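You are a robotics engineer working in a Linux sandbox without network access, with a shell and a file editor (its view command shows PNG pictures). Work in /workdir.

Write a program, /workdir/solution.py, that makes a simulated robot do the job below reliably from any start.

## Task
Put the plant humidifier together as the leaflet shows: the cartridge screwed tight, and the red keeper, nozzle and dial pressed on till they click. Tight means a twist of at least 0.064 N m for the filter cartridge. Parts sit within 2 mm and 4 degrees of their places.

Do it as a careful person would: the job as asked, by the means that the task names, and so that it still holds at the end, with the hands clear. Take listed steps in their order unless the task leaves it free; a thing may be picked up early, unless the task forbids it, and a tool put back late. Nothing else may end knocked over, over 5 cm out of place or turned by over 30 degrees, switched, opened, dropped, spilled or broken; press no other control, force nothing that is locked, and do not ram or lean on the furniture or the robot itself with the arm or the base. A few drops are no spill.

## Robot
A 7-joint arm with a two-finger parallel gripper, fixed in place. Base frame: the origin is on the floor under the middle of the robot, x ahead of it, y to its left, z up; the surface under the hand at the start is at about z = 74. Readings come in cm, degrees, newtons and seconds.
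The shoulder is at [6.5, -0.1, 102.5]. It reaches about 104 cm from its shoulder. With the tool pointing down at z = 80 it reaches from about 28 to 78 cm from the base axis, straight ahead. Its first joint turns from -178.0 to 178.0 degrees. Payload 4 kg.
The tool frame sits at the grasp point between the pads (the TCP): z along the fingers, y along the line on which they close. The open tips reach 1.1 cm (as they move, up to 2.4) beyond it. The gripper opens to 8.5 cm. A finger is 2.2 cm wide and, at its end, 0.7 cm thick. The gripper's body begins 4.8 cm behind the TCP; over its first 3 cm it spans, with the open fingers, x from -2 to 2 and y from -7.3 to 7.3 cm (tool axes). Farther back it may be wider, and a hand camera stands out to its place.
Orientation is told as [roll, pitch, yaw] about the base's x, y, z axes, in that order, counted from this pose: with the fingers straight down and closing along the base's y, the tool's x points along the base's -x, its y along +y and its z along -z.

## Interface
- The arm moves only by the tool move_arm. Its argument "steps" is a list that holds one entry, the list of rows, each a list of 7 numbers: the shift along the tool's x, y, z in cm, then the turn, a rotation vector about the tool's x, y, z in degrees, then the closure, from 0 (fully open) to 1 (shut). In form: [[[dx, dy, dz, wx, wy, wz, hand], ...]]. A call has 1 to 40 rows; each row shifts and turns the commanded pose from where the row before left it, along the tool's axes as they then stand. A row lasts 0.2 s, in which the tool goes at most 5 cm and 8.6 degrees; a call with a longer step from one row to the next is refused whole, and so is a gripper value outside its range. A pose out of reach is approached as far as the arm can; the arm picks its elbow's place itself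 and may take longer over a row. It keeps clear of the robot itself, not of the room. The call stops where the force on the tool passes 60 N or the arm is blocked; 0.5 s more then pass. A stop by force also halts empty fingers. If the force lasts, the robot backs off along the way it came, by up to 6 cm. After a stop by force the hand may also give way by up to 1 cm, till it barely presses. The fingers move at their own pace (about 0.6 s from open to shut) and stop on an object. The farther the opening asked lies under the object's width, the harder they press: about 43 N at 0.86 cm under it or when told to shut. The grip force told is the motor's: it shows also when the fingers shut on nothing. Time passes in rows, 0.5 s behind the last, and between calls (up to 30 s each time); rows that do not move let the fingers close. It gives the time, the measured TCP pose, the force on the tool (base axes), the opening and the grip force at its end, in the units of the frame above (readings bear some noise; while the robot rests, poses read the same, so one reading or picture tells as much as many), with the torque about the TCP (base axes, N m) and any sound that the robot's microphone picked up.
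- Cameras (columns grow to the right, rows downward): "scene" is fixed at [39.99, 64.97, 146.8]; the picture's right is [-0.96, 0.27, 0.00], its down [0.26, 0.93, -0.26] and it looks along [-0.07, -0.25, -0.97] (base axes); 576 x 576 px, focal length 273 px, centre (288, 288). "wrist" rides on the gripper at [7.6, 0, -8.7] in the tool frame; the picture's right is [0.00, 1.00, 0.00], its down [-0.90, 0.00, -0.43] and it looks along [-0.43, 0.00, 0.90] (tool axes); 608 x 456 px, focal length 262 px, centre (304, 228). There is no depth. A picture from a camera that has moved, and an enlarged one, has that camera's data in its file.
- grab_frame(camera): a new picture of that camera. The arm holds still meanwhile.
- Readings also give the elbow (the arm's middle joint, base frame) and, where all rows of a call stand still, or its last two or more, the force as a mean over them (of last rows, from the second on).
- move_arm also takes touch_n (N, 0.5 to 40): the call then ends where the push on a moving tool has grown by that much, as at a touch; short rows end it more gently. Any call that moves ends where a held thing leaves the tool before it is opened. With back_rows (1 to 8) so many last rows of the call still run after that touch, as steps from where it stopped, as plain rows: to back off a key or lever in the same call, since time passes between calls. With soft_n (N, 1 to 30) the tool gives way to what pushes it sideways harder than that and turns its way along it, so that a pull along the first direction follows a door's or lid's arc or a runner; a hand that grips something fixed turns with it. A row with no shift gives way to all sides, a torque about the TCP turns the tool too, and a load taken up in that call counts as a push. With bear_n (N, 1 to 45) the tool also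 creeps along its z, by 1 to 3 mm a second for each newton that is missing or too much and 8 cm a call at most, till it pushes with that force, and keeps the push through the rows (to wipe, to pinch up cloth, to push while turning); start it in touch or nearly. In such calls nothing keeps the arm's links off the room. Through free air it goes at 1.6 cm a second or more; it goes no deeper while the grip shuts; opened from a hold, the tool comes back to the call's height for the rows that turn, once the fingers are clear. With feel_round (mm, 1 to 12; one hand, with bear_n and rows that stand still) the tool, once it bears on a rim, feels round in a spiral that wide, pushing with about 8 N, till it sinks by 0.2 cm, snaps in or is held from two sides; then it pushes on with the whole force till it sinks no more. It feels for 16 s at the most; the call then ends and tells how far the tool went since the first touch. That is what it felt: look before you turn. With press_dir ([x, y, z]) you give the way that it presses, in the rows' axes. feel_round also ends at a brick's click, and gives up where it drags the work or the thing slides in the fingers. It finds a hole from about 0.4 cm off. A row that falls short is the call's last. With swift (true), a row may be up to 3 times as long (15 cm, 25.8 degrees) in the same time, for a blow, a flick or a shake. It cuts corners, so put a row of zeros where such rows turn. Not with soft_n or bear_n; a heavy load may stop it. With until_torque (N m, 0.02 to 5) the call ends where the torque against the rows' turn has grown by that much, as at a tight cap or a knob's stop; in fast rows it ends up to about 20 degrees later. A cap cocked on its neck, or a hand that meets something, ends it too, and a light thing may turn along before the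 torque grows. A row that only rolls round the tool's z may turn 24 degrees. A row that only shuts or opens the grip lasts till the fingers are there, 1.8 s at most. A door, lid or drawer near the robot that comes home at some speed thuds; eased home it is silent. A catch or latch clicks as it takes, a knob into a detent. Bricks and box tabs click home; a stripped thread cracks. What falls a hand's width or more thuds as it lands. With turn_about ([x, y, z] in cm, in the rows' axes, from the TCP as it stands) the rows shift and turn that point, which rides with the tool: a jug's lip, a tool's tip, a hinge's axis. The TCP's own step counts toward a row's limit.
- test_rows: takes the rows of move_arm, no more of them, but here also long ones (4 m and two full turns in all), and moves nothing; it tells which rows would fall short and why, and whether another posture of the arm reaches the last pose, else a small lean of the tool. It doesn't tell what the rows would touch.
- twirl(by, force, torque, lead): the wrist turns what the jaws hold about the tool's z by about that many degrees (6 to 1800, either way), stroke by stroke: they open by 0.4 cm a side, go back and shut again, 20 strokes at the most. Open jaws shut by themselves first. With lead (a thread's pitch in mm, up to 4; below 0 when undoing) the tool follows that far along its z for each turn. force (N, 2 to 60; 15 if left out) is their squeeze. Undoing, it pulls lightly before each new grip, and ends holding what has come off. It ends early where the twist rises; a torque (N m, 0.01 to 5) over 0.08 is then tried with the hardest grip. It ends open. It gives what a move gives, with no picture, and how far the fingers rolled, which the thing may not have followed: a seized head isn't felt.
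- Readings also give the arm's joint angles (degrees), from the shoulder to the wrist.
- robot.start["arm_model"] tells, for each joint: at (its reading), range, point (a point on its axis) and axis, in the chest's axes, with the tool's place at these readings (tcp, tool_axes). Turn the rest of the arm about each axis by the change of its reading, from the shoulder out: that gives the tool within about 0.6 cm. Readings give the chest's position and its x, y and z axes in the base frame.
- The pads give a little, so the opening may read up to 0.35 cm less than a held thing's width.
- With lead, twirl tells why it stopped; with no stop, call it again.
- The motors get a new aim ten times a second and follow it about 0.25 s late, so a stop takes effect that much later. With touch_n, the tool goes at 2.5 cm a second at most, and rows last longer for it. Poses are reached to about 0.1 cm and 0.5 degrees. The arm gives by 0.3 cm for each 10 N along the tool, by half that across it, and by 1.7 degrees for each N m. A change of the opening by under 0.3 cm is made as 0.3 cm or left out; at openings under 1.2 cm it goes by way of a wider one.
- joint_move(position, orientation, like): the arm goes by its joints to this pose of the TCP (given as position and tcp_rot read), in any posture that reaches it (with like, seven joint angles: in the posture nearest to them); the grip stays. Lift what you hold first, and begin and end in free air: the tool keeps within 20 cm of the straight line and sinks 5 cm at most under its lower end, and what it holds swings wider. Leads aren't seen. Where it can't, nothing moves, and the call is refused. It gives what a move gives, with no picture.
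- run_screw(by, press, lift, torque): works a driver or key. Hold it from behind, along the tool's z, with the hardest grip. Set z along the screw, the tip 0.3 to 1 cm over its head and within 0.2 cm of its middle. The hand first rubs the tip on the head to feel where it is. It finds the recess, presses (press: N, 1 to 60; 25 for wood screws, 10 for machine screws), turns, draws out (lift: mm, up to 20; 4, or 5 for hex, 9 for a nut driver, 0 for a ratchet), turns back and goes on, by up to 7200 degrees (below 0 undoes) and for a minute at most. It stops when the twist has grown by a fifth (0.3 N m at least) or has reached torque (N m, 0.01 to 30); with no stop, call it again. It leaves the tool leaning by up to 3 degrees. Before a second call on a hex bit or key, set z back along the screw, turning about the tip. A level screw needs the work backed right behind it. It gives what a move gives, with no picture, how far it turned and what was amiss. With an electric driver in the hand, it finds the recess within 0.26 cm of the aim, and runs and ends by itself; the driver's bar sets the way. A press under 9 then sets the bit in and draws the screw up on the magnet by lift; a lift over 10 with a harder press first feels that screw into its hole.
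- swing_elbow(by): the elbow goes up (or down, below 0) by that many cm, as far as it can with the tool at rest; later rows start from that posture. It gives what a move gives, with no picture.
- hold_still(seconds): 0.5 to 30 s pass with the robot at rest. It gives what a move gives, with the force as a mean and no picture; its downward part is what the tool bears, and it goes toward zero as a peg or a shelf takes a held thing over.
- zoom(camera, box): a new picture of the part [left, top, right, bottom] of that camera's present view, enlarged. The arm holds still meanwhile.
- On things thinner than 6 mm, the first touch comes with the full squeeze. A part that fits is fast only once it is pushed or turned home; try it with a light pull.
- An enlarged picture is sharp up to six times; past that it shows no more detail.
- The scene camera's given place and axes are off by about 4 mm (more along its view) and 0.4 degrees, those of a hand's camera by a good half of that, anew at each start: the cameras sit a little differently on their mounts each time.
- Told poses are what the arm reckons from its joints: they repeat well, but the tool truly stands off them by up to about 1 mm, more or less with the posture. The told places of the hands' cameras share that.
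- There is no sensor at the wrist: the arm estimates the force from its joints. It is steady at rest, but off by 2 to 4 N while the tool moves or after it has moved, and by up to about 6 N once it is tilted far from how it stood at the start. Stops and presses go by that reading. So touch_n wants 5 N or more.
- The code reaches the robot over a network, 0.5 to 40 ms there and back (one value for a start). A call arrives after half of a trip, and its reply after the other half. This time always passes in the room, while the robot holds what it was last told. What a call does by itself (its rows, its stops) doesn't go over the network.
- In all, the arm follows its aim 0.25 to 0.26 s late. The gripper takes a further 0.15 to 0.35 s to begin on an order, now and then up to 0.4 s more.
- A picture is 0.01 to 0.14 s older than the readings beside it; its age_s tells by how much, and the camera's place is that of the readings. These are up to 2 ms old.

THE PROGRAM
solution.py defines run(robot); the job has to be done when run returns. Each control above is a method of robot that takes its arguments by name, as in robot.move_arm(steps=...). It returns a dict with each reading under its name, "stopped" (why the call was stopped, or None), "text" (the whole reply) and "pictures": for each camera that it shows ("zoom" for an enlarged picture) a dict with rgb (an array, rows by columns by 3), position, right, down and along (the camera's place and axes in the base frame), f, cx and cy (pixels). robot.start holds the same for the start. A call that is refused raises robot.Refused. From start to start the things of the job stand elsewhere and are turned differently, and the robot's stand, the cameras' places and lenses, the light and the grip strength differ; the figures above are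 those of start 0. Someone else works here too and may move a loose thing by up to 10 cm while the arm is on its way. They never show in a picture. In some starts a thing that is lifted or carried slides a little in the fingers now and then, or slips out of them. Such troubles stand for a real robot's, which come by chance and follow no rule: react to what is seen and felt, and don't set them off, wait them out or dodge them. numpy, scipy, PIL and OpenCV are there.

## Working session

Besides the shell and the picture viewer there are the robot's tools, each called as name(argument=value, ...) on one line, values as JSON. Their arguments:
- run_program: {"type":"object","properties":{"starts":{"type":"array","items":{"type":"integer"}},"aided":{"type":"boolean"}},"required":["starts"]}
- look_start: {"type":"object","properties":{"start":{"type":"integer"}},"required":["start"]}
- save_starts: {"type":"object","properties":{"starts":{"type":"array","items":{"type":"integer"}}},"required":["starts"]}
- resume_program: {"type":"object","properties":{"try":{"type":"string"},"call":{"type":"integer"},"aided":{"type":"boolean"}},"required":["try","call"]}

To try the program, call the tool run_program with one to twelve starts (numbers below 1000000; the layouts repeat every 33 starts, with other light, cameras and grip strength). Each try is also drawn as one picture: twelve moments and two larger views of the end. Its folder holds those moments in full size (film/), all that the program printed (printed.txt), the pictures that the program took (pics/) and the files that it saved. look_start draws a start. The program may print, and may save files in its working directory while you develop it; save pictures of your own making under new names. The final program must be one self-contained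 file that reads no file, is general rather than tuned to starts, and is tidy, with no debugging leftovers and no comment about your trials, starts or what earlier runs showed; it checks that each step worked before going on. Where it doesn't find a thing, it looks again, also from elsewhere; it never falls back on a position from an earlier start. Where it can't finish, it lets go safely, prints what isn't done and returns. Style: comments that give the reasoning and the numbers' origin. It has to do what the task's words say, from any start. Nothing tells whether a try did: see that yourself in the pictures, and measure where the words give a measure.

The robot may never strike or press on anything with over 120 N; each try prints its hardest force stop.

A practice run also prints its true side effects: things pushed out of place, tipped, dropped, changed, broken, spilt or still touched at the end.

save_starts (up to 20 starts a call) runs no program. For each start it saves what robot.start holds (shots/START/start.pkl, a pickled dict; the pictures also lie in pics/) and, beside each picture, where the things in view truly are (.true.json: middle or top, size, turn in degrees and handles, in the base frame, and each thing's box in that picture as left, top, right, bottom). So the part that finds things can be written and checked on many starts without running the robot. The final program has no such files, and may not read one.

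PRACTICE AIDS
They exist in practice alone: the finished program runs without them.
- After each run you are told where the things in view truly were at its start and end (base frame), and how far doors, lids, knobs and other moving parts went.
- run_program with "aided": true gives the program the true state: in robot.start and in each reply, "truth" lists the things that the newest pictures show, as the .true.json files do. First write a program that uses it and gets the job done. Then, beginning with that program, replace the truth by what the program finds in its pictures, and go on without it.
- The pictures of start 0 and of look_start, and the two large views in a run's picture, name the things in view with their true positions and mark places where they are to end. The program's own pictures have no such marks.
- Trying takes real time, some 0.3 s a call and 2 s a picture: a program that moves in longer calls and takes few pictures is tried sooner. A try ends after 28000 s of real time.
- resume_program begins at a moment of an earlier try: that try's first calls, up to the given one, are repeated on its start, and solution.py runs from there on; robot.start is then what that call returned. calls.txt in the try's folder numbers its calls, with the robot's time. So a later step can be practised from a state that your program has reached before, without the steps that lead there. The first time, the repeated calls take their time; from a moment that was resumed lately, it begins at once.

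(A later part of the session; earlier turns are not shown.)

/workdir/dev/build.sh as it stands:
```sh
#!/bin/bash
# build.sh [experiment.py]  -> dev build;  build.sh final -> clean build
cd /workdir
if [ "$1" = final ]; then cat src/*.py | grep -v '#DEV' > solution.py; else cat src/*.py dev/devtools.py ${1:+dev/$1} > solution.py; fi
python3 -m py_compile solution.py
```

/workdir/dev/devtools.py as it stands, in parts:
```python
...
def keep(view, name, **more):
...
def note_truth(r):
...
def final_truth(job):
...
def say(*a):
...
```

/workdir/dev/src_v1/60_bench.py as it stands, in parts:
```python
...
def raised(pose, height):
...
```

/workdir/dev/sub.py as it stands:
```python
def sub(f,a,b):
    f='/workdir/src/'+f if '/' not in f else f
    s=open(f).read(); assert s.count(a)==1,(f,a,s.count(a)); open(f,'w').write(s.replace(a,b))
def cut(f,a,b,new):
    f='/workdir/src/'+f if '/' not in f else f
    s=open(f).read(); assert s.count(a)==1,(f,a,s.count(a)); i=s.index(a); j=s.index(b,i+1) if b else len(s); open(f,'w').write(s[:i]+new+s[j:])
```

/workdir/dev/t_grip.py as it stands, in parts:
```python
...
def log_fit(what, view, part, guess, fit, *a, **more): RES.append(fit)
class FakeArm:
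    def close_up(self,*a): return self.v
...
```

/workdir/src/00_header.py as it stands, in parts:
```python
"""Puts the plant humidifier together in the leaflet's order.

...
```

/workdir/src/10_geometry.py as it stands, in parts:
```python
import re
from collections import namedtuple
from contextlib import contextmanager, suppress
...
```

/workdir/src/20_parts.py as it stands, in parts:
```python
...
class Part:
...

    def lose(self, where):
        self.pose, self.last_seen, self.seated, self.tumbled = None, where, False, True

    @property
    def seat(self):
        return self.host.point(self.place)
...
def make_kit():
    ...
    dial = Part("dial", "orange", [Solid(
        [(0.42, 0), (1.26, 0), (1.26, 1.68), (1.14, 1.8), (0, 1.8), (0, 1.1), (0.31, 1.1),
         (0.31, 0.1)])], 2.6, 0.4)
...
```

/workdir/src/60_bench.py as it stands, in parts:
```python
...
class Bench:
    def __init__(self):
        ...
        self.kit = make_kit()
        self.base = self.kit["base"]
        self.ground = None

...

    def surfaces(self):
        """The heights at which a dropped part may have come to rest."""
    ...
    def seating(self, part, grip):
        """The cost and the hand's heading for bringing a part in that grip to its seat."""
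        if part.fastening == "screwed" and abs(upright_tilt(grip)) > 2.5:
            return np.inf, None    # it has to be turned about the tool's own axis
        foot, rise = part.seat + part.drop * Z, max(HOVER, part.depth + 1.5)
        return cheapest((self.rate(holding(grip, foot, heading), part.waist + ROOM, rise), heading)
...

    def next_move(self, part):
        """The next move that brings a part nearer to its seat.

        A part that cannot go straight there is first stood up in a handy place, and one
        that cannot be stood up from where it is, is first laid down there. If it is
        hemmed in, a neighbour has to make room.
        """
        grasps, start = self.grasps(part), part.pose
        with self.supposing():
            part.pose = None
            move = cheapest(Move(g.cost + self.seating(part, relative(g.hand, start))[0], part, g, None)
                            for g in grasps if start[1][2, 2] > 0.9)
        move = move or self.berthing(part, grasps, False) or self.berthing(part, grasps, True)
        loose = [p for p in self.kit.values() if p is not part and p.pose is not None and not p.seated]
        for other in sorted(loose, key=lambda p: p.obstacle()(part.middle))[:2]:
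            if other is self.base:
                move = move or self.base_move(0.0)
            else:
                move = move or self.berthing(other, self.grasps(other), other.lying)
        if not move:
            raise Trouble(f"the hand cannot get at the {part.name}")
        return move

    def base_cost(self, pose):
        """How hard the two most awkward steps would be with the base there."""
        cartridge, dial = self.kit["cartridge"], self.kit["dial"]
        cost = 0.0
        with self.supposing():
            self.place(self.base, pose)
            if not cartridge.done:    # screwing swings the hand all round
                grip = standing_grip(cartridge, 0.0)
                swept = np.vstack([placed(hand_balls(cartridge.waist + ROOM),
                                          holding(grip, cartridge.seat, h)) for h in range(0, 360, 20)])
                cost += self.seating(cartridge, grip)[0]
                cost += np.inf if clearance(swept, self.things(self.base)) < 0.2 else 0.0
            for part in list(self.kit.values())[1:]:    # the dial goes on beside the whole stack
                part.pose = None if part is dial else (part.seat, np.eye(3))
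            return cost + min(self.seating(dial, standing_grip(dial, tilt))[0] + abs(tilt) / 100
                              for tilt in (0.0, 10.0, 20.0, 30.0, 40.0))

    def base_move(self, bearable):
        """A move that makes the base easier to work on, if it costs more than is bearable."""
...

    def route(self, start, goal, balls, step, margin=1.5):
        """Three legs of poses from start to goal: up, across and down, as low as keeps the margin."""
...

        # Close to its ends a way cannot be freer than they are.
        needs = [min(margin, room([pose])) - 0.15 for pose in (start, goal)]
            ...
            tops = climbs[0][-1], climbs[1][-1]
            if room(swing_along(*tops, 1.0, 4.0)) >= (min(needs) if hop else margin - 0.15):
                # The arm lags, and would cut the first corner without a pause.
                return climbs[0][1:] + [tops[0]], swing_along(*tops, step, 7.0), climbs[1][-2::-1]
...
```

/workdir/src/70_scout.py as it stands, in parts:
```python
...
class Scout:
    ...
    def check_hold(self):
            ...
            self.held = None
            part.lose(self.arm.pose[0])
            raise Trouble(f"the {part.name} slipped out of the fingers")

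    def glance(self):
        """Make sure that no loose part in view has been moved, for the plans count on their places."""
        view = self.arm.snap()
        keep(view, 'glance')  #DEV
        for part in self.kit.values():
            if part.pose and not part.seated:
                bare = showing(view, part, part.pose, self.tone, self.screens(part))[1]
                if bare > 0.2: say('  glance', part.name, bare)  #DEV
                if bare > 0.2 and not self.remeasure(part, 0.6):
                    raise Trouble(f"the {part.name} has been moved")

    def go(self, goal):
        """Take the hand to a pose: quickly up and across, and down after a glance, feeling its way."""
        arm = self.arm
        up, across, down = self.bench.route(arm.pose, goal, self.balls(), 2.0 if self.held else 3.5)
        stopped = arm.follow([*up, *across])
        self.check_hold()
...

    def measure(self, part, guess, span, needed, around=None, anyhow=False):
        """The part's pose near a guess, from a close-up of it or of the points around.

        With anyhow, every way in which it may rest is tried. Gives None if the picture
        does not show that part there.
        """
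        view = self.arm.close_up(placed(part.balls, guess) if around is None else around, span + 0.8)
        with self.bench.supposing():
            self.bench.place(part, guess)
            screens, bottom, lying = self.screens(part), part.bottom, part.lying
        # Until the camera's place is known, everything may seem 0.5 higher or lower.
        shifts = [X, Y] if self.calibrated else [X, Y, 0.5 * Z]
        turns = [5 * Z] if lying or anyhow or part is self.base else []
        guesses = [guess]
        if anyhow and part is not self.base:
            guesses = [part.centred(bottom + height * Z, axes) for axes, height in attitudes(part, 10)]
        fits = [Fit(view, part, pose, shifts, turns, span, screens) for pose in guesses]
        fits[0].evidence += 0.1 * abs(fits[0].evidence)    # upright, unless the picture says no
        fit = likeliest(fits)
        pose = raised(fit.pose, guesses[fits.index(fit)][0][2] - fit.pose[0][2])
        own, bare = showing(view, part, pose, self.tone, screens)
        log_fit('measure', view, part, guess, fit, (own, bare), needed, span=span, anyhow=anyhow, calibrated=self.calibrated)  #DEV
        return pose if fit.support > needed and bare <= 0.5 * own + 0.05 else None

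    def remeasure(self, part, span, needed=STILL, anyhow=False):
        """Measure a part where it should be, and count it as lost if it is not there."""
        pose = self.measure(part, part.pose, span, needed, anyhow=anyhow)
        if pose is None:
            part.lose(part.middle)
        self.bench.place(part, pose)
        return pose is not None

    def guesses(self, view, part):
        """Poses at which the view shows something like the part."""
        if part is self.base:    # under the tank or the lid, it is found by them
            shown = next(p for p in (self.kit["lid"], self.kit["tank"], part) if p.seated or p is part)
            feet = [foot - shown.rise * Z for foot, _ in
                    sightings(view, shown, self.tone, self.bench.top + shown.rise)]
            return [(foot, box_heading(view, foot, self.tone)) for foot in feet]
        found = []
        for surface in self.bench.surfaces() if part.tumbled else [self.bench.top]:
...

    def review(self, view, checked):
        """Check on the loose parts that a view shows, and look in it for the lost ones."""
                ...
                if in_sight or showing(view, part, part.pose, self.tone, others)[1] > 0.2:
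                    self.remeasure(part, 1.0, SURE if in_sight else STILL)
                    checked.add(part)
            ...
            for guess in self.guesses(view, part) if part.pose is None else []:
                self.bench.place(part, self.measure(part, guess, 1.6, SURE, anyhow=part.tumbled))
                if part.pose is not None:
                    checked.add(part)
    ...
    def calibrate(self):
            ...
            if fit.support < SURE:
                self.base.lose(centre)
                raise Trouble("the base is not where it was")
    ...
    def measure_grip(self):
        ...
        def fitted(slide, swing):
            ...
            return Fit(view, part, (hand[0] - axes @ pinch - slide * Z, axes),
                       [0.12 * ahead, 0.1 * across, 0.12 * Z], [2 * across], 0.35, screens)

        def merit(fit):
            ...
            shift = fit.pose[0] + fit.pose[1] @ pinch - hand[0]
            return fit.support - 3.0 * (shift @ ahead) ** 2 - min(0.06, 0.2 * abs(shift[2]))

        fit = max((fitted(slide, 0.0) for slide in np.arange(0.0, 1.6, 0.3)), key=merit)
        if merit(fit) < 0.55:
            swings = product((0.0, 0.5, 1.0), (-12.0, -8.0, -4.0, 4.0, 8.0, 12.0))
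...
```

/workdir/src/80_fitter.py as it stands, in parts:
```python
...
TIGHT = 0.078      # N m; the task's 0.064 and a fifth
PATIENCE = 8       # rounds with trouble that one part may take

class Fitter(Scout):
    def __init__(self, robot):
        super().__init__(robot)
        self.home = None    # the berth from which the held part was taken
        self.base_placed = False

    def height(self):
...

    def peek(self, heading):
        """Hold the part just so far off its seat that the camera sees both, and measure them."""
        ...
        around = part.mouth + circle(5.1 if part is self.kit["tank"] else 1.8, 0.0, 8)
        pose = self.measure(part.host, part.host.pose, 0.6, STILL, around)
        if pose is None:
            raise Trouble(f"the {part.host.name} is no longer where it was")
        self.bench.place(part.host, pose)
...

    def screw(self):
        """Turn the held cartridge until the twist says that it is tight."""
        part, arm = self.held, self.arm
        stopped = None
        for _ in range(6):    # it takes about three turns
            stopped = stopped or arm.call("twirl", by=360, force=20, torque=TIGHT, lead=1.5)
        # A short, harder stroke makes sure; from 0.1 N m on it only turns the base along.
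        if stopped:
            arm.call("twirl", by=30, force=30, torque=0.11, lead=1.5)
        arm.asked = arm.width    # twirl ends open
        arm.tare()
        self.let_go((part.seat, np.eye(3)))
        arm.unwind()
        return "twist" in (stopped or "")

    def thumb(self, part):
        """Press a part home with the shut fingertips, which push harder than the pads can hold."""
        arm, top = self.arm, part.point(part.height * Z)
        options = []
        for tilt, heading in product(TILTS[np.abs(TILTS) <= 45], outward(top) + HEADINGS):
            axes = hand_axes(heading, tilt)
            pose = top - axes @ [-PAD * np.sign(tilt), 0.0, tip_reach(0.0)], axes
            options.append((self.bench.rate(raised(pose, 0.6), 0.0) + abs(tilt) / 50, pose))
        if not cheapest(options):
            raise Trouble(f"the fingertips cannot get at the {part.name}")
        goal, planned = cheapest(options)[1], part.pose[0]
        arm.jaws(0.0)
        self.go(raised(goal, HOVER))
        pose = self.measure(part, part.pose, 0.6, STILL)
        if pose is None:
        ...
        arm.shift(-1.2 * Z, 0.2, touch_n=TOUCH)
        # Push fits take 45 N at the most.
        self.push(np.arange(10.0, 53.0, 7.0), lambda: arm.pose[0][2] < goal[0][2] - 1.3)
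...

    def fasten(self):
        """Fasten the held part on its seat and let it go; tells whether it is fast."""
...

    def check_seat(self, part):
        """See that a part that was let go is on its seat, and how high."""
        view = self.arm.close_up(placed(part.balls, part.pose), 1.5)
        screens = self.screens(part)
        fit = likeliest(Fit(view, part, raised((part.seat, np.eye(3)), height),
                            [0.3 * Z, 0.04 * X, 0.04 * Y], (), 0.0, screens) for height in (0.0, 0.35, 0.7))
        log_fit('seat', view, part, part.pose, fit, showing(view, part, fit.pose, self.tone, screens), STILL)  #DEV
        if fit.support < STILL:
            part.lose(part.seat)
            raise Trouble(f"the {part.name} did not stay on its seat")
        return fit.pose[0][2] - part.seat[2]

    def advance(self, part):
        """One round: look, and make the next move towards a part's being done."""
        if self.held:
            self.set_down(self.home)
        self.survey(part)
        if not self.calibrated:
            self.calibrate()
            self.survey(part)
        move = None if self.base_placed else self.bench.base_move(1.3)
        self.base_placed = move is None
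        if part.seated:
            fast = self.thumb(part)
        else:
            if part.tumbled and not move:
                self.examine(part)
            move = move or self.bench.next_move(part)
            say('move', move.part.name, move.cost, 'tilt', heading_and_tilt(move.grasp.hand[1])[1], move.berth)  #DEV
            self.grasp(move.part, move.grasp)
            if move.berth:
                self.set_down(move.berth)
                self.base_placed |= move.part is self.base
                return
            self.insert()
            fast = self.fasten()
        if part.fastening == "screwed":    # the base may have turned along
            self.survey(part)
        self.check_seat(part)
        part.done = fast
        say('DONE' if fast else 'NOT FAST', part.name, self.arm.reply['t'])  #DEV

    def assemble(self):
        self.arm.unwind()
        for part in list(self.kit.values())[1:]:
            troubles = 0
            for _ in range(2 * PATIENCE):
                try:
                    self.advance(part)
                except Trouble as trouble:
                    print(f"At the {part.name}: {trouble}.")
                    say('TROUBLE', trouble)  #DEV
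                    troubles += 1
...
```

View /workdir/v/a.png

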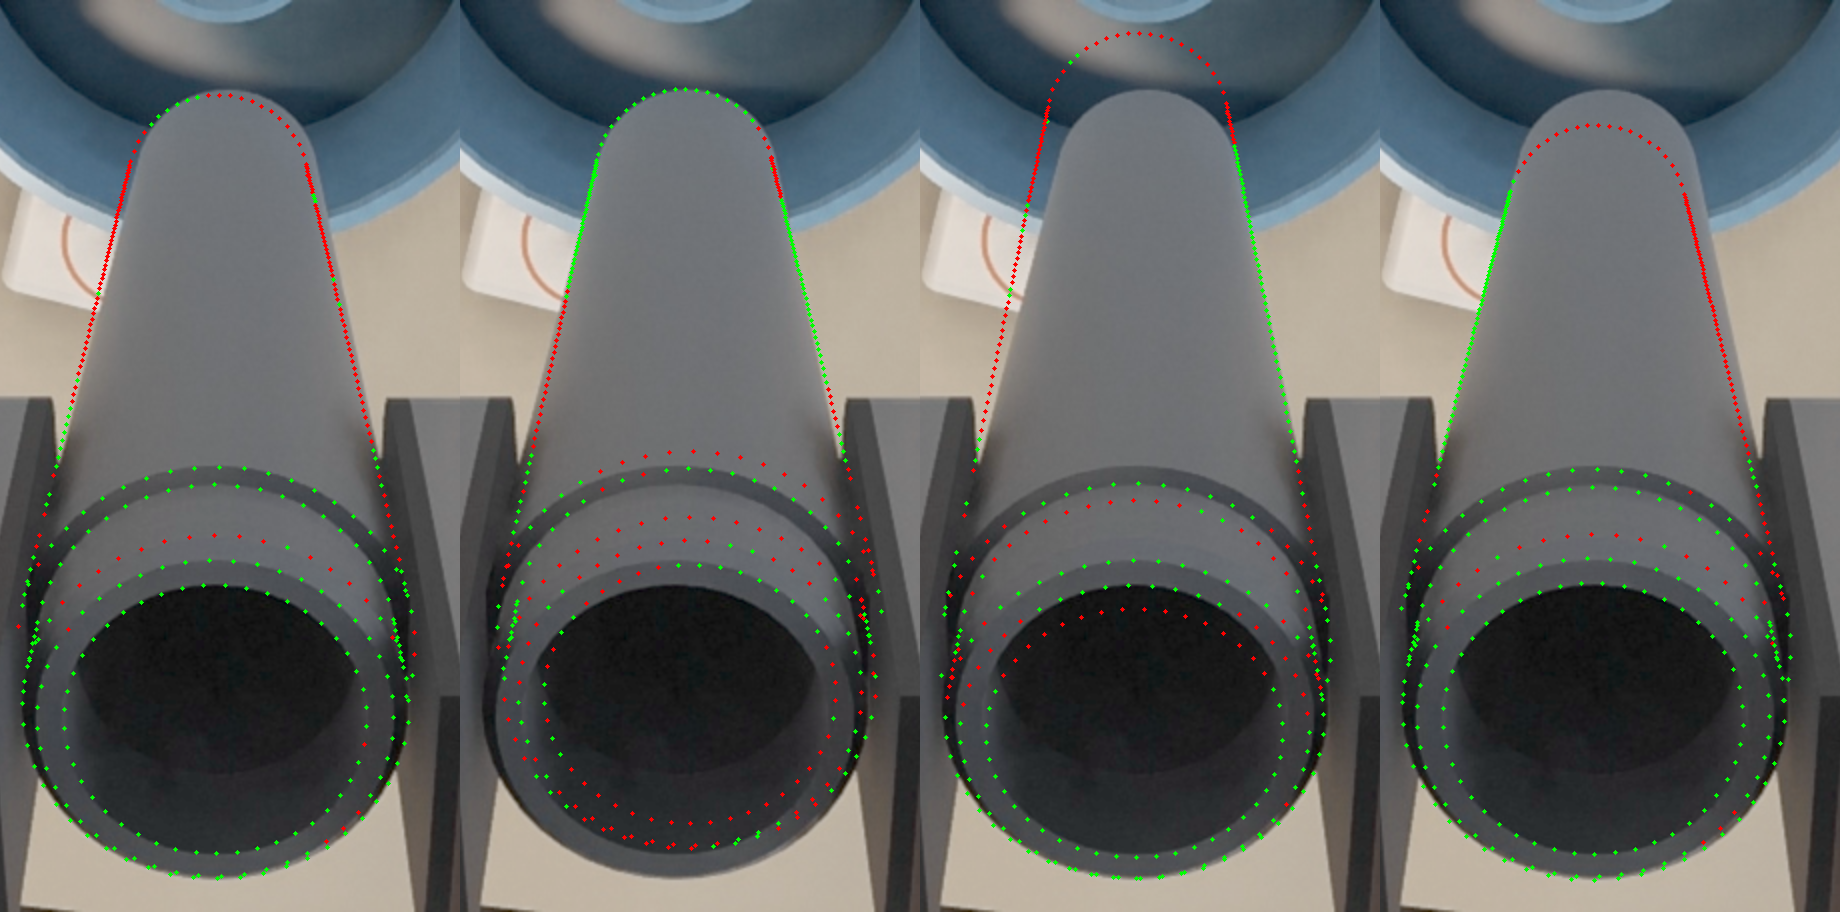

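```bash
cd /workdir && python3 - <<'E'
import sys; sys.path.insert(0,'dev')
from sub import *
sub('70_scout.py','''                       [0.12 * ahead, 0.1 * across, 0.12 * Z], [2 * across], 0.35, screens)''','''                       [0.12 * ahead, 0.1 * across, 0.12 * Z], [2 * across, 0.7 * ahead], 0.35, screens)''')
E
for r in 1.38 1.36 1.34; do sed -i -E "s/\(0.97, 0\), \(1.3[0-9], 0\), \(1.3[0-9], 14.1\)/(0.97, 0), ($r, 0), ($r, 14.1)/" src/20_parts.py; echo $r; CASES='[(0,0,0),(.5,0,0),(0,6,0)]' python3 dev/t_grip.py pipe runs/018_start{2,8} runs/017_start2; done; grep -h "took pipe\|took dial" runs/01[78]*/log.txt | cut -c1-40; python3 - <<'E'
import pickle,glob
t=pickle.load(open(sorted(glob.glob('/workdir/runs/018_start8/k*survey.pkl'))[0],'rb'))['truth']
for n in t: print(n,t[n]['size'])
E
```

```text
1.38
pipe        (0, 0, 0) 6 sup 0.86/0.87 ahead 0.03/0.06 z 0.07/0.14 ang 0.4/0.6 t 0.2
pipe        (0, 6, 0) 6 sup 0.65/0.87 ahead 0.04/0.19 z 0.06/0.14 ang 0.6/1.5 t 0.7
pipe        (0.5, 0, 0) 6 sup 0.84/0.88 ahead 0.02/0.06 z 0.10/0.15 ang 0.4/0.5 t 0.2
1.36
pipe        (0, 0, 0) 6 sup 0.77/0.83 ahead 0.05/0.13 z 0.10/0.13 ang 0.6/0.8 t 0.2
pipe        (0, 6, 0) 6 sup 0.60/0.69 ahead 0.22/0.62 z 0.06/0.19 ang 1.3/6.1 t 0.4
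pipe        (0.5, 0, 0) 6 sup 0.82/0.85 ahead 0.07/0.12 z 0.12/0.19 ang 0.6/0.7 t 0.2
1.34
pipe        (0, 0, 0) 6 sup 0.59/0.72 ahead 0.10/0.20 z 0.09/0.13 ang 0.4/0.7 t 0.2
pipe        (0, 6, 0) 6 sup 0.63/0.64 ahead 0.18/0.61 z 0.11/0.20 ang 1.8/6.1 t 0.5
pipe        (0.5, 0, 0) 6 sup 0.81/0.83 ahead 0.14/0.17 z 0.18/0.29 ang 0.9/1.0 t 0.2
 440   took pipe 2.73 26.50 miss [0.01 0
 376   took pipe 2.73 30.20 miss [-0.04 
 603   took dial 2.55 29.10 miss [ 0.04 
 445   took pipe 2.77 37.40 miss [-0.01 
 609   took dial 2.57 39.40 miss [0.06 0
white name label [4.4, 0.3, 7.8]
humidifier tank [11.0, 11.0, 10.0]
humidifier leaflet [42.0, 19.3, 26.5]
mist nozzle [3.4, 3.4, 2.7]
purple name label [4.4, 0.3, 7.8]
humidifier base [12.0, 16.8, 6.0]
mist pipe [2.8, 2.8, 15.0]
mist dial [2.6, 2.6, 1.8]
float ring [2.2, 2.1, 1.4]
filter cartridge [2.6, 2.6, 3.2]
label holder [3.6, 10.0, 3.0]
float keeper [1.4, 1.4, 1.4]
tank lid [11.0, 11.0, 2.8]
```

```bash
cd /workdir && sed -i -E "s/\(0.97, 0\), \(1.3[0-9], 0\), \(1.3[0-9], 14.1\)/(0.97, 0), (1.38, 0), (1.38, 14.1)/" src/20_parts.py; python3 dev/g1.py runs/018_start2/k150* runs/018_start8/k170* runs/018_start8/k166*
```

```text
(no output)
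```

View /workdir/v/a.png

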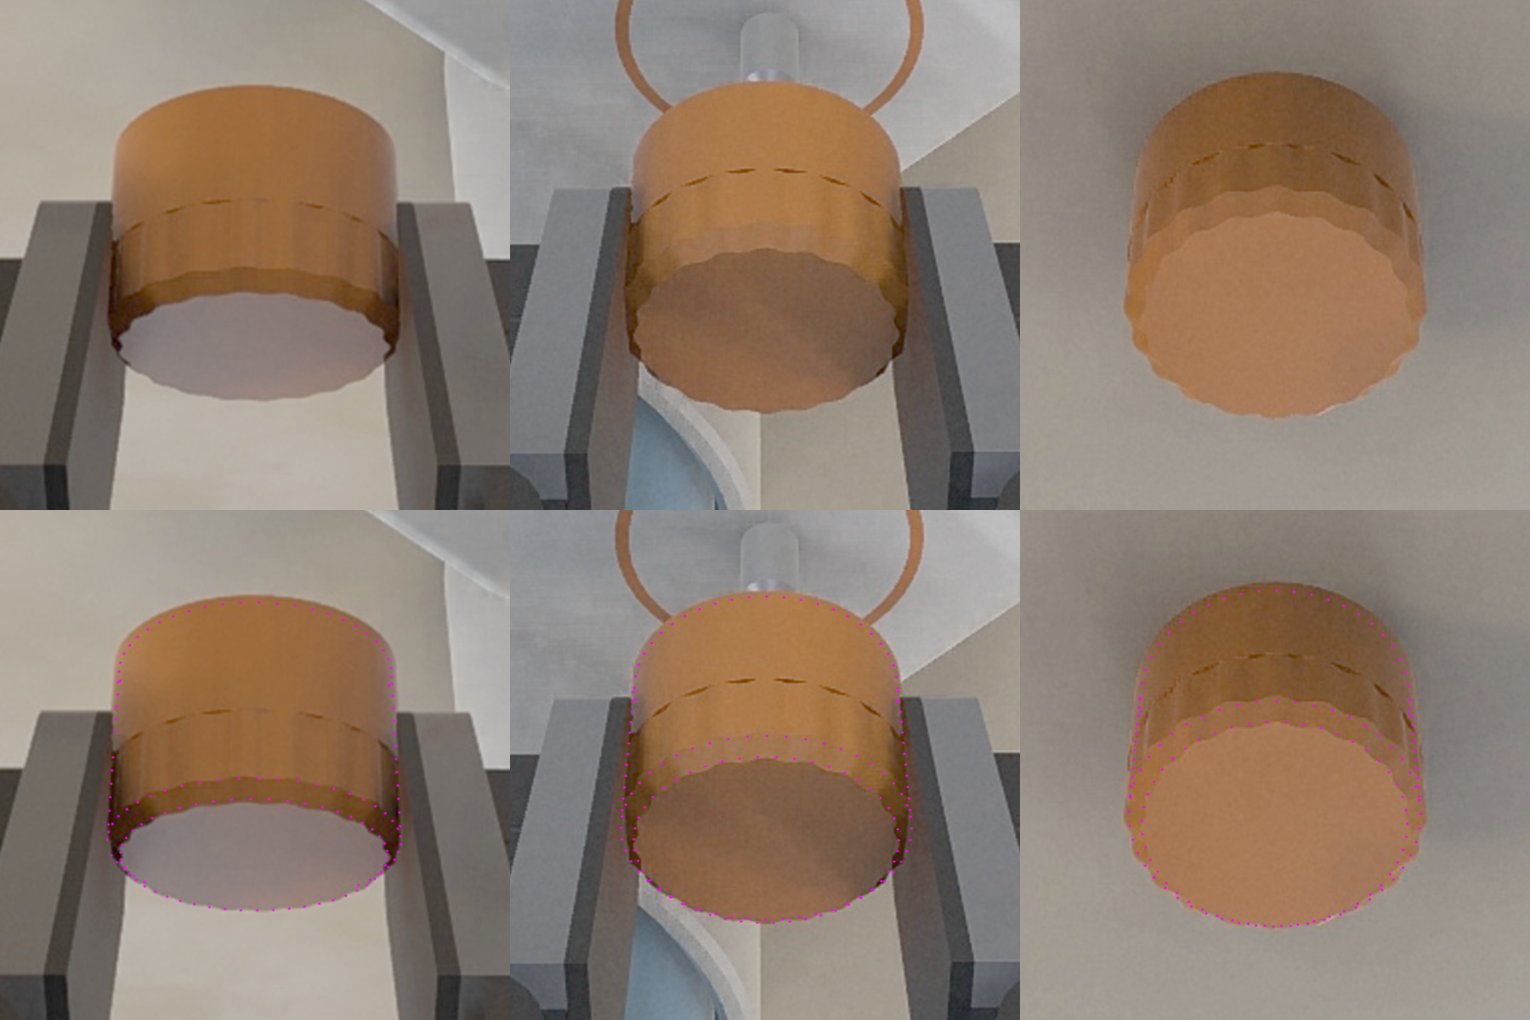

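```bash
cd /workdir && python3 - <<'E'
import sys; sys.path.insert(0,'dev')
from sub import *
sub('20_parts.py','[(0.42, 0), (1.26, 0), (1.26, 1.68)','[(0.42, 0), (1.3, 0), (1.26, 1.68)')
cut('20_parts.py','    def lose(self','    @property\n    def seat','')
sub('60_bench.py','''    def surfaces(self):''','''    def lose(self, part, where=None):
        """Forget a part's pose; it is to be looked for again, and may lie any way up."""
        part.last_seen = part.middle if where is None else where
        part.seated, part.done, part.tumbled = False, False, True
        self.place(part, None)

    def surfaces(self):''')
cut('60_bench.py','''    def route(self''','''        # Close to its ends''','''    def route(self, start, goal, balls, step, unseen):
        """Three legs of poses from start to goal: up, across and down.

        The way across is as low as keeps 1.5 from all things, and over the height of
        unseen ones.
        """
        obstacles, margin = [self.table, *self.things()], 1.5

        def room(poses, floor=0.0):
            swept = np.vstack([placed(balls, pose) for pose in poses])
            return min(clearance(swept, obstacles), clearance(swept, [self.table]) - floor)

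''')
sub('60_bench.py','''            if room(swing_along(*tops, 1.0, 4.0)) >= (min(needs) if hop else margin - 0.15):
''','''            floor, need = (0.0, min(needs)) if hop else (unseen, margin - 0.15)
            if room(swing_along(*tops, 1.0, 4.0), floor) >= need:
''')
f='70_scout.py'
sub(f,'part.lose(self.arm.pose[0])','self.bench.lose(part, self.arm.pose[0])')
cut(f,'    def glance','    def go(','''    def glance(self):
        """Make sure that nothing in view has been moved, for the plans count on the parts' places."""
        view = self.arm.snap()
        keep(view, 'glance')  #DEV
        for part in self.kit.values():
            if part.pose and showing(view, part, part.pose, self.tone, self.screens(part))[1] > 0.2:
                say('  glance', part.name)  #DEV
                mover = self.base if part.seated else part
                if not self.remeasure(mover, 0.6):
                    raise Trouble(f"the {mover.name} has been moved")

''')
sub(f,'''        up, across, down = self.bench.route(arm.pose, goal, self.balls(), 2.0 if self.held else 3.5)
''','''        unseen = max((part.height + part.seated * part.rise for part in self.kit.values()
                      if part.pose is None and part is not self.held), default=0.0)
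        step = 2.0 if self.held else 3.5
        up, across, down = self.bench.route(arm.pose, goal, self.balls(), step, unseen)
''')
cut(f,'    def measure(self','    def review','''    def measure(self, part, guess, span, needed, around=None, anyhow=False):
        """The part's pose near a guess, from a close-up of it or of the points around.

        With anyhow, every way in which it may rest is tried. Gives None if the picture
        does not show that part there.
        """
        whole_base = part is self.base and around is None
        if around is None:    # the control box reaches 11 from the base's axis
            around = guess[0] + circle(10.5, 2.0, 12) if whole_base else placed(part.balls, guess)
        view = self.arm.close_up(around, span + 0.8)
        with self.bench.supposing():
            self.bench.place(part, guess)
            screens, bottom, lying = self.screens(part), part.bottom, part.lying
        # Until the camera's place is known, everything may seem 0.5 higher or lower.
        shifts = [X, Y] if self.calibrated else [X, Y, 0.5 * Z]
        turns = [5 * Z] if lying or anyhow or part is self.base else []
        guesses = [guess]
        if anyhow and part is not self.base:
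            guesses = [part.centred(bottom + height * Z, axes) for axes, height in attitudes(part, 10)]
        fits = [Fit(view, part, pose, shifts, turns, span, screens) for pose in guesses]
        fits[0].evidence += 0.1 * abs(fits[0].evidence)    # upright, unless the picture says no
        fit = likeliest(fits)
        guess = guesses[fits.index(fit)]
        if whole_base:
            axes = box_heading(view, fit.pose[0])
            if axes is not None:
                fit = Fit(view, part, (fit.pose[0], axes), shifts, turns, 0.0, screens)
            elif anyhow:
                say('  no box')  #DEV
                return None
        pose = raised(fit.pose, guess[0][2] - fit.pose[0][2])
        own, bare = showing(view, part, pose, self.tone, screens)
        log_fit('measure', view, part, guess, fit, (own, bare), needed, span=span, anyhow=anyhow, calibrated=self.calibrated)  #DEV
        return pose if fit.support > needed and bare <= 0.5 * own + 0.05 else None

    def remeasure(self, part, span, needed=STILL, anyhow=False):
        """Measure a part where it should be, and count it as lost if it is not there."""
        pose = self.measure(part, part.pose, span, needed, anyhow=anyhow)
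        if pose is None:
            self.bench.lose(part)
        self.bench.place(part, pose)
        return pose is not None

    def guesses(self, view, part):
        """Poses at which the view shows something like the part."""
        if part is self.base:    # under the tank or the lid, it is found by them
            shown = next((self.kit[name] for name in ("lid", "tank") if self.kit[name].seated), part)
            return [raised(pose, -shown.rise) for pose in
                    sightings(view, shown, self.tone, self.bench.top + shown.rise)]
        found = []
        for surface in self.bench.surfaces() if part.tumbled else [self.bench.top]:
            found += sightings(view, part, self.tone, surface)
        return [pose for pose in found if self.bench.rests(part, pose)]

''')
sub(f,'''SURE if in_sight else STILL)''','''SURE if in_sight and part is not self.base else STILL)''')
sub(f,'''self.measure(part, guess, 1.6, SURE, anyhow=part.tumbled))''','''self.measure(part, guess, 1.6, SURE,
                                                    anyhow=part.tumbled or part is self.base))''')
sub(f,'self.base.lose(centre)','self.bench.lose(self.base)')
sub(f,'''            return fit.support - 3.0 * (shift @ ahead) ** 2 - min(0.06, 0.2 * abs(shift[2]))
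''','''            swing = angle_between(fit.pose[1][:, 2], guess[1][:, 2])
            return fit.support - 3.0 * (shift @ ahead) ** 2 - min(0.06, 0.2 * abs(shift[2]) + swing / 70)
''')
sub(f,'if merit(fit) < 0.55:','if merit(fit) < 0.65:')
f='80_fitter.py'
sub(f,'part.lose(part.middle)','self.bench.lose(part)')
sub(f,'''        pose = self.measure(part.host, part.host.pose, 0.6, STILL, around)
        if pose is None:
            raise''','''        pose = self.measure(part.host, part.host.pose, 0.6, SURE, around)
        if pose is None:
            self.bench.lose(self.base)
            raise''')
cut(f,'    def screw(self','    def thumb','''    def screw(self):
        """Turn the held cartridge until the twist rises; tells whether it is tight on its seat."""
        part, arm = self.held, self.arm
        stopped, turned = None, 0.0
        while not stopped and turned < THREAD + 360.0:
            stopped = arm.call("twirl", by=360, force=20, torque=TIGHT, lead=PITCH)
            turned += max(abs(arm.reply["fingers rolled"]), 0.0 if stopped else 90.0)
        # A twist that rises well before the thread's end comes from a cocked cartridge.
        tight = "twist" in (stopped or "") and turned > THREAD - 240.0
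        if tight:    # a short, harder stroke makes sure; more would only turn the base along
            arm.call("twirl", by=30, force=30, torque=0.11, lead=PITCH)
        arm.asked = arm.width    # twirl ends open
        arm.tare()
        self.let_go((part.seat, np.eye(3)))
        arm.unwind()
        return tight

    def unscrew(self):
        """Take the held cartridge off its stud again, for a fresh start."""
        part, arm = self.held, self.arm
        arm.call("twirl", by=-THREAD - 360.0, force=30, lead=-PITCH)
        arm.asked = arm.width
        arm.jaws(part.waist - 1.0)
        arm.shift(2.0 * Z, 0.2, touch_n=TOUCH)
        arm.unwind()
        self.grip = standing_grip(part, 0.0)
        self.check_hold()

''')
cut(f,'        # Push fits take 45 N','    def fasten','''        # Push fits take 45 N at the most, so after that it is home even if no click was heard.
        self.push(np.arange(10.0, 53.0, 7.0), lambda: arm.pose[0][2] < goal[0][2] - 1.3)
        home = arm.clicked or arm.load > 45.0 and abs(arm.pose[0][2] - goal[0][2]) < 0.35
        arm.bear(0.0)
        arm.shift(HOVER * Z)
        return home

''')
cut(f,'    def check_seat','    def advance','''    def check_seat(self, part):
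        """See that a part is on its seat, where the work may have slid or turned a little."""
        if self.measure(part, part.pose, 0.6, SURE):
            return
        self.survey(part)
        self.go(self.bench.viewpoint(part.point(part.height * Z), 16.0) or self.arm.pose)
        if not self.measure(part, part.pose, 0.6, STILL):
            self.bench.lose(part)
            raise Trouble(f"the {part.name} did not stay on its seat")

''')
sub(f,'''        if part.fastening == "screwed":    # the base may have turned along
            self.survey(part)
''','')
sub(f,'''PATIENCE = 8 ''','''PITCH = 1.5        # mm; this and the thread's length in degrees were measured on the stud
THREAD = 1045.0
PATIENCE = 8 ''')
E
grep -n "lose(" src/*.py; grep -n "twirl" runs/009*/printed.txt | head -5; grep -rn "fingers rolled" runs/00[89]*/printed.txt | head -3 | cut -c1-400
```

```text
src/60_bench.py:97:    def lose(self, part, where=None):
src/70_scout.py:45:            self.bench.lose(part, self.arm.pose[0])
src/70_scout.py:118:            self.bench.lose(part)
src/70_scout.py:206:                self.bench.lose(self.base)
src/80_fitter.py:43:            self.bench.lose(part)
src/80_fitter.py:98:            self.bench.lose(self.base)
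src/80_fitter.py:238:            self.bench.lose(part)
runs/008_start0/printed.txt:58:   < 216.1 [39.34, 50.38, 82.37] [-0.1, 0.4, 131.8] F [-0.3, -0.1, -0.3] M [0.13, 0.03, 0.04] w 3.84 0.0  {'fingers rolled': 180.0, 'strokes': 2}
runs/008_start0/printed.txt:71:fingers rolled: 180.0
runs/008_start0/printed.txt:75:   < 233.7 [39.4, 50.28, 82.27] [-0.2, 0.2, 71.8] F [-0.1, -0.7, 0.6] M [0.31, -0.08, -0.18] w 3.84 0.1  {'fingers rolled': 180.0, 'strokes': 2}
```

```bash
cd /workdir && python3 - <<'E'
import sys; sys.path.insert(0,'dev')
from sub import *
f='60_bench.py'
sub(f,'''        if part.fastening == "screwed" and abs(upright_tilt(grip)) > 2.5:
            return np.inf, None    # it has to be turned about the tool's own axis
''','''        if part.fastening == "screwed":    # the hand swings all round, about its own axis
            if abs(upright_tilt(grip)) > 2.5:
                return np.inf, None
            swept = [placed(hand_balls(part.waist + 1.2), holding(grip, part.seat, heading))
                     for heading in range(0, 360, 20)]
            if clearance(np.vstack(swept), self.things(self.base, part)) < 0.2:
                return np.inf, None
''')
cut(f,'    def next_move','    def base_move','''    def next_move(self, part):
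        """The next move that brings a part nearer to its seat.

        A part that cannot go straight there is first stood up in a handy place, and one
        that cannot be stood up from where it is, is first laid down there. If it is
        hemmed in, or its seat is, a neighbour has to make room.
        """
        grasps, start, crowded = self.grasps(part), part.pose, part.seat
        with self.supposing():
            part.pose = None
            move = cheapest(Move(g.cost + self.seating(part, relative(g.hand, start))[0], part, g, None)
                            for g in grasps if start[1][2, 2] > 0.9)
            seat_is_free = np.isfinite(self.seat_cost(part))
        if seat_is_free and not part.seated:
            move = move or self.berthing(part, grasps, False) or self.berthing(part, grasps, True)
            crowded = part.middle
        loose = [p for p in self.kit.values() if p is not part and p.pose and not p.seated]
        for other in sorted(loose, key=lambda p: p.obstacle()(crowded))[:2]:
            if other is self.base:
                move = move or self.base_move(0.0)
            else:
                move = move or self.berthing(other, self.grasps(other), other.lying)
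        if not move:
            raise Trouble(f"the hand cannot get at the {part.name}")
        return move

    def seat_cost(self, part):
        """The cost of seating a part in the grip that suits best."""
        return min(self.seating(part, standing_grip(part, tilt))[0] + abs(tilt) / 100
                   for tilt in (0.0, 10.0, 20.0, 30.0, 40.0))

    def base_cost(self, pose):
        """How hard the two most awkward steps would be with the base there."""
        cartridge, dial = self.kit["cartridge"], self.kit["dial"]
        with self.supposing():
            self.place(self.base, pose)
            cost = 0.0 if cartridge.done else self.seat_cost(cartridge)
            for part in self.steps:    # the dial goes on beside the whole stack
                part.pose = None if part is dial else (part.seat, np.eye(3))
            return cost + self.seat_cost(dial)

''')
sub(f,'''        self.base = self.kit["base"]
''','''        self.base, *self.steps = self.kit.values()
''')
f='80_fitter.py'
sub(f,'''        self.home = None    # the berth from which the held part was taken
        self.base_placed = False
''','''        self.home = None        # the berth from which the held part was taken
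        self.workplace = None   # where the base was last found or made handy
''')
sub(f,'''max(abs(arm.reply["fingers rolled"]), 0.0 if stopped else 90.0)''','''arm.reply.get("fingers rolled", 0.0) if stopped else 360.0''')
sub(f,'''    def peek(self''','''    def put_back(self):
        """Set the held part down where it came from, or elsewhere if that place is taken."""
        part, berth, hand = self.held, self.home, self.arm.pose
        if np.isinf(self.bench.rate(berthed(part, self.grip, berth)[0], part.waist + ROOM)):
            with self.bench.supposing():
                part.pose, grasps = compose(hand, self.grip), [Grasp(0.0, hand, None)]
                move = self.bench.berthing(part, grasps, False) or self.bench.berthing(part, grasps, True)
            berth = move.berth if move else berth
        self.set_down(berth)

    def peek(self''')
cut(f,'    def advance',None,'''    def advance(self, part):
        """One round: look, and make the next move towards a part's being done."""
        if self.held:
            self.put_back()
        self.survey(part)
        if not self.calibrated:
            self.calibrate()
            self.survey(part)
        if part.seated and part.fastening == "pressed":
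            part.done = self.thumb(part)
            return self.check_seat(part)

        move = None
        if self.workplace is None or norm(self.base.pose[0] - self.workplace) > 3.0:
            move = self.bench.base_move(1.3)
            self.workplace = move.berth.spot if move else self.base.pose[0]
        if part.tumbled and not move:
            self.examine(part)
        move = move or self.bench.next_move(part)
        say('move', move.part.name, move.cost, 'tilt', heading_and_tilt(move.grasp.hand[1])[1], move.berth and move.berth.spot)  #DEV
        self.grasp(move.part, move.grasp)
        if move.berth:
            return self.set_down(move.berth)
        if part.seated:
            self.unscrew()
        self.insert()
        part.done = self.fasten()
        say('DONE' if part.done else 'NOT FAST', part.name, self.arm.reply['t'])  #DEV
        return self.check_seat(part)

    def inspect(self):
        """Go clear of the finished work, and see that what shows of it is still in place."""
        self.survey(self.base)
        for name in ("lid", "nozzle", "dial"):
            self.check_seat(self.kit[name])

    def assemble(self):
        """Work in rounds on the first part that is not done, as long as patience lasts."""
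        rounds = Counter()
        while max(rounds.values(), default=0) < PATIENCE:
            part = next((part for part in self.bench.steps if not part.done), None)
            rounds[part] += 1
            try:
                self.arm.unwind()
                if part is None:
                    return self.inspect()
                self.advance(part)
            except Trouble as trouble:
                print(f"At the {part.name if part else 'last check'}: {trouble}.")
                say('TROUBLE', trouble)  #DEV
        return None

    def withdraw(self):
        """Put down what is still in the hand, and take the hand clear of the work."""
        with suppress(Trouble):
            if self.held:
                self.put_back()
            self.go(station(outward(self.arm.pose[0]), 40.0))


def run(robot):
    fitter = Fitter(robot)
    note_truth(robot.start)  #DEV
    fitter.assemble()
    fitter.withdraw()
    final_truth(fitter)  #DEV
    undone = [part.name for part in fitter.bench.steps if not part.done]
    print(f"Not done: {', '.join(undone)}." if undone else "The humidifier is put together.")
''')
sub(f,'PATIENCE = 8       # rounds with trouble that one part may take','PATIENCE = 12      # rounds that one part may take')
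sub(f,'''                self.arm.unwind()
                if part is None:''','''                if part is None:''')
sub(f,'''        rounds = Counter()
''','''        self.arm.unwind()
        rounds = Counter()
''')
sub(f,'''        part, arm = self.held, self.arm
        arm.call("twirl", by=-THREAD''','''        part, arm = self.held, self.arm
        part.seated = False
        arm.call("twirl", by=-THREAD''')
sub('00_header.py','from collections import namedtuple','from collections import Counter, namedtuple')
E
dev/build.sh
```

```text
Traceback (most recent call last):
  File "<stdin>", line 157, in <module>
  File "/workdir/dev/sub.py", line 3, in sub
    s=open(f).read(); assert s.count(a)==1,(f,a,s.count(a)); open(f,'w').write(s.replace(a,b))
                             ^^^^^^^^^^^^^
AssertionError: ('/workdir/src/00_header.py', 'from collections import namedtuple', 0)
```

run_program(starts=[0,1,2,3], aided=true)

```text
start 0: the program crashed; ended at 2 s after 2 calls; force stops 0; side effects: none; picture: runs/019_start0/film.png
truly, at the start (base frame, cm): humidifier base middle [35.5, 51.0, 77.0], turned -48.0 degrees; float ring middle [21.0, 43.7, 74.7], turned -84.0 degrees; humidifier tank middle [28.3, 64.7, 79.0], turned 41.0 degrees; mist pipe middle [64.3, 35.1, 81.5], turned 152.0 degrees; tank lid middle [45.0, 34.4, 75.4], turned 16.0 degrees; float keeper middle [21.9, 57.1, 74.7], turned 119.0 degrees; filter cartridge middle [40.3, 23.3, 75.3], turned 123.0 degrees; mist nozzle middle [53.3, 47.1, 75.3], turned -151.0 degrees; mist dial middle [69.9, 48.2, 74.9], turned -4.0 degrees; heat sink middle [6.4, 65.5, 75.5], turned 135.0 degrees; thumb knob middle [18.9, 69.5, 75.3], turned 135.0 degrees; heat sink middle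 [12.0, 71.1, 75.5], turned 135.0 degrees; light module middle [-1.8, 64.9, 74.9], turned 135.0 degrees; lamp shade middle [17.3, 76.7, 76.2], turned 135.0 degrees; thumb knob middle [24.2, 74.8, 75.3], turned 135.0 degrees
truly, at the end (base frame, cm): humidifier base middle [35.5, 51.0, 77.0], turned -48.0 degrees; float ring middle [21.0, 43.7, 74.7], turned -84.0 degrees; humidifier tank middle [28.3, 64.7, 79.0], turned 41.0 degrees; mist pipe middle [64.3, 35.1, 81.5], turned 152.0 degrees; tank lid middle [45.0, 34.4, 75.4], turned 16.0 degrees; float keeper middle [21.9, 57.1, 74.7], turned 119.0 degrees; filter cartridge middle [40.3, 23.3, 75.3], turned 123.0 degrees; mist nozzle middle [53.3, 47.1, 75.3], turned -151.0 degrees; mist dial middle [69.9, 48.2, 74.9], turned -4.0 degrees; heat sink middle [6.4, 65.5, 75.5], turned 135.0 degrees; thumb knob middle [18.9, 69.5, 75.3], turned 135.0 degrees; heat sink middle [12.0, 71.1, 75.5], turned 135.0 degrees; light module middle [-1.8, 64.9, 74.9], turned 135.0 degrees; lamp shade middle [17.3, 76.7, 76.2], turned 135.0 degrees; thumb knob middle [24.2, 74.8, 75.3], turned 135.0 degrees
Traceback (most recent call last):
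  File "solution.py", line 1863, in run
    fitter.assemble()
    ~~~~~~~~~~~~~~~^^
  File "solution.py", line 1839, in assemble
    rounds = Counter()
             ^^^^^^^
NameError: name 'Counter' is not defined

start 1: the program crashed; ended at 3 s after 2 calls; force stops 0; side effects: none; picture: runs/019_start1/film.png
truly, at the start (base frame, cm): humidifier base middle [54.2, 38.2, 77.0], turned 134.0 degrees; float ring middle [37.1, 37.4, 74.7], turned 131.0 degrees; humidifier tank middle [41.9, 45.9, 79.0], turned 146.0 degrees; mist pipe middle [75.5, 35.0, 81.5], turned 138.0 degrees; tank lid middle [59.0, 18.2, 75.4], turned -127.0 degrees; float keeper middle [43.3, 58.5, 74.7], turned 51.0 degrees; filter cartridge middle [35.2, 27.2, 75.3], turned -109.0 degrees; mist nozzle middle [62.4, 32.3, 75.3], turned 160.0 degrees; mist dial middle [51.4, 23.4, 74.9], turned 137.0 degrees; heat sink middle [13.5, 58.5, 75.5], turned 135.0 degrees; thumb knob middle [26.0, 62.4, 75.3], turned 135.0 degrees; heat sink middle [19.0, 64.0, 75.5], turned 135.0 degrees; light module middle [5.2, 57.8, 74.9], turned 135.0 degrees; thumb knob middle [31.3, 67.7, 75.3], turned 135.0 degrees; lamp shade middle [24.3, 69.6, 76.2], turned 135.0 degrees
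truly, at the end (base frame, cm): humidifier base middle [54.2, 38.2, 77.0], turned 134.0 degrees; float ring middle [37.1, 37.4, 74.7], turned 131.0 degrees; humidifier tank middle [41.9, 45.9, 79.0], turned 146.0 degrees; mist pipe middle [75.5, 35.0, 81.5], turned 138.0 degrees; tank lid middle [59.0, 18.2, 75.4], turned -127.0 degrees; float keeper middle [43.3, 58.5, 74.7], turned 51.0 degrees; filter cartridge middle [35.2, 27.2, 75.3], turned -109.0 degrees; mist nozzle middle [62.4, 32.3, 75.3], turned 160.0 degrees; mist dial middle [51.4, 23.4, 74.9], turned 137.0 degrees; heat sink middle [13.5, 58.5, 75.5], turned 135.0 degrees; thumb knob middle [26.0, 62.4, 75.3], turned 135.0 degrees; heat sink middle [19.0, 64.0, 75.5], turned 135.0 degrees; light module middle [5.2, 57.8, 74.9], turned 135.0 degrees; thumb knob middle [31.3, 67.7, 75.3], turned 135.0 degrees; lamp shade middle [24.3, 69.6, 76.2], turned 135.0 degrees
Traceback (most recent call last):
  File "solution.py", line 1863, in run
    fitter.assemble()
    ~~~~~~~~~~~~~~~^^
  File "solution.py", line 1839, in assemble
    rounds = Counter()
             ^^^^^^^
NameError: name 'Counter' is not defined

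start 2: the program crashed; ended at 3 s after 2 calls; force stops 0; side effects: none; picture: runs/019_start2/film.png
truly, at the start (base frame, cm): humidifier base middle [43.1, 50.1, 77.0], turned -45.0 degrees; float ring middle [38.9, 36.6, 74.7], turned -81.0 degrees; humidifier tank middle [36.2, 63.3, 79.0], turned -128.0 degrees; mist pipe middle [63.4, 41.1, 81.5], turned 116.0 degrees; tank lid middle [46.9, 30.2, 75.4], turned -131.0 degrees; float keeper middle [39.3, 24.2, 74.7], turned -5.0 degrees; filter cartridge middle [33.7, 42.6, 75.3], turned -49.0 degrees; mist nozzle middle [27.2, 56.6, 75.3], turned -104.0 degrees; mist dial middle [17.9, 41.1, 74.9], turned -93.0 degrees; white name label middle [67.9, 14.8, 78.7], turned -45.0 degrees; purple name label middle [72.1, 19.1, 78.7], turned -45.0 degrees; label holder middle [70.0, 17.0, 75.5], turned -45.0 degrees; purple corm cup middle [72.7, 7.2, 77.6], turned -125.0 degrees; white corm cup middle [79.1, 13.6, 77.6], turned 175.0 degrees
truly, at the end (base frame, cm): humidifier base middle [43.1, 50.1, 77.0], turned -45.0 degrees; float ring middle [38.9, 36.6, 74.7], turned -81.0 degrees; humidifier tank middle [36.2, 63.3, 79.0], turned -128.0 degrees; mist pipe middle [63.4, 41.1, 81.5], turned 116.0 degrees; tank lid middle [46.9, 30.2, 75.4], turned -131.0 degrees; float keeper middle [39.3, 24.2, 74.7], turned -5.0 degrees; filter cartridge middle [33.7, 42.6, 75.3], turned -49.0 degrees; mist nozzle middle [27.2, 56.6, 75.3], turned -104.0 degrees; mist dial middle [17.9, 41.1, 74.9], turned -93.0 degrees; white name label middle [67.9, 14.8, 78.7], turned -45.0 degrees; label holder middle [70.0, 17.0, 75.5], turned -45.0 degrees; purple corm cup middle [72.7, 7.2,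 77.6], turned -125.0 degrees; white corm cup middle [79.1, 13.6, 77.6], turned 175.0 degrees
Traceback (most recent call last):
  File "solution.py", line 1863, in run
    fitter.assemble()
    ~~~~~~~~~~~~~~~^^
  File "solution.py", line 1839, in assemble
    rounds = Counter()
             ^^^^^^^
NameError: name 'Counter' is not defined

start 3: the program crashed; ended at 3 s after 2 calls; force stops 0; side effects: none; picture: runs/019_start3/film.png
truly, at the start (base frame, cm): humidifier base middle [27.7, 38.6, 77.0], turned -134.0 degrees; float ring middle [57.3, 38.7, 74.7], turned 49.0 degrees; humidifier tank middle [42.6, 42.5, 79.0], turned -136.0 degrees; mist pipe middle [62.2, 18.3, 81.5], turned 133.0 degrees; tank lid middle [55.0, 26.4, 75.4], turned -129.0 degrees; float keeper middle [34.6, 23.2, 74.7], turned -121.0 degrees; filter cartridge middle [39.4, 26.6, 75.3], turned 133.0 degrees; mist nozzle middle [65.9, 32.6, 75.3], turned 42.0 degrees; mist dial middle [43.7, 19.1, 74.9], turned -69.0 degrees; heat sink middle [10.0, 54.9, 75.5], turned 135.0 degrees; light module middle [1.7, 54.3, 74.9], turned 135.0 degrees; heat sink middle [15.5, 60.5, 75.5], turned 135.0 degrees; thumb knob middle [22.4, 58.9, 75.3], turned 135.0 degrees
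truly, at the end (base frame, cm): humidifier base middle [27.7, 38.6, 77.0], turned -134.0 degrees; float ring middle [57.3, 38.7, 74.7], turned 49.0 degrees; humidifier tank middle [42.6, 42.5, 79.0], turned -136.0 degrees; mist pipe middle [62.2, 18.3, 81.5], turned 133.0 degrees; tank lid middle [55.0, 26.4, 75.4], turned -129.0 degrees; float keeper middle [34.6, 23.2, 74.7], turned -121.0 degrees; filter cartridge middle [39.4, 26.6, 75.3], turned 133.0 degrees; mist nozzle middle [65.9, 32.6, 75.3], turned 42.0 degrees; mist dial middle [43.7, 19.1, 74.9], turned -69.0 degrees; heat sink middle [10.0, 54.9, 75.5], turned 135.0 degrees; light module middle [1.7, 54.3, 74.9], turned 135.0 degrees; heat sink middle [15.5, 60.5, 75.5], turned 135.0 degrees; thumb knob middle [22.4, 58.9, 75.3], turned 135.0 degrees
Traceback (most recent call last):
  File "solution.py", line 1863, in run
    fitter.assemble()
    ~~~~~~~~~~~~~~~^^
  File "solution.py", line 1839, in assemble
    rounds = Counter()
             ^^^^^^^
NameError: name 'Counter' is not defined
```

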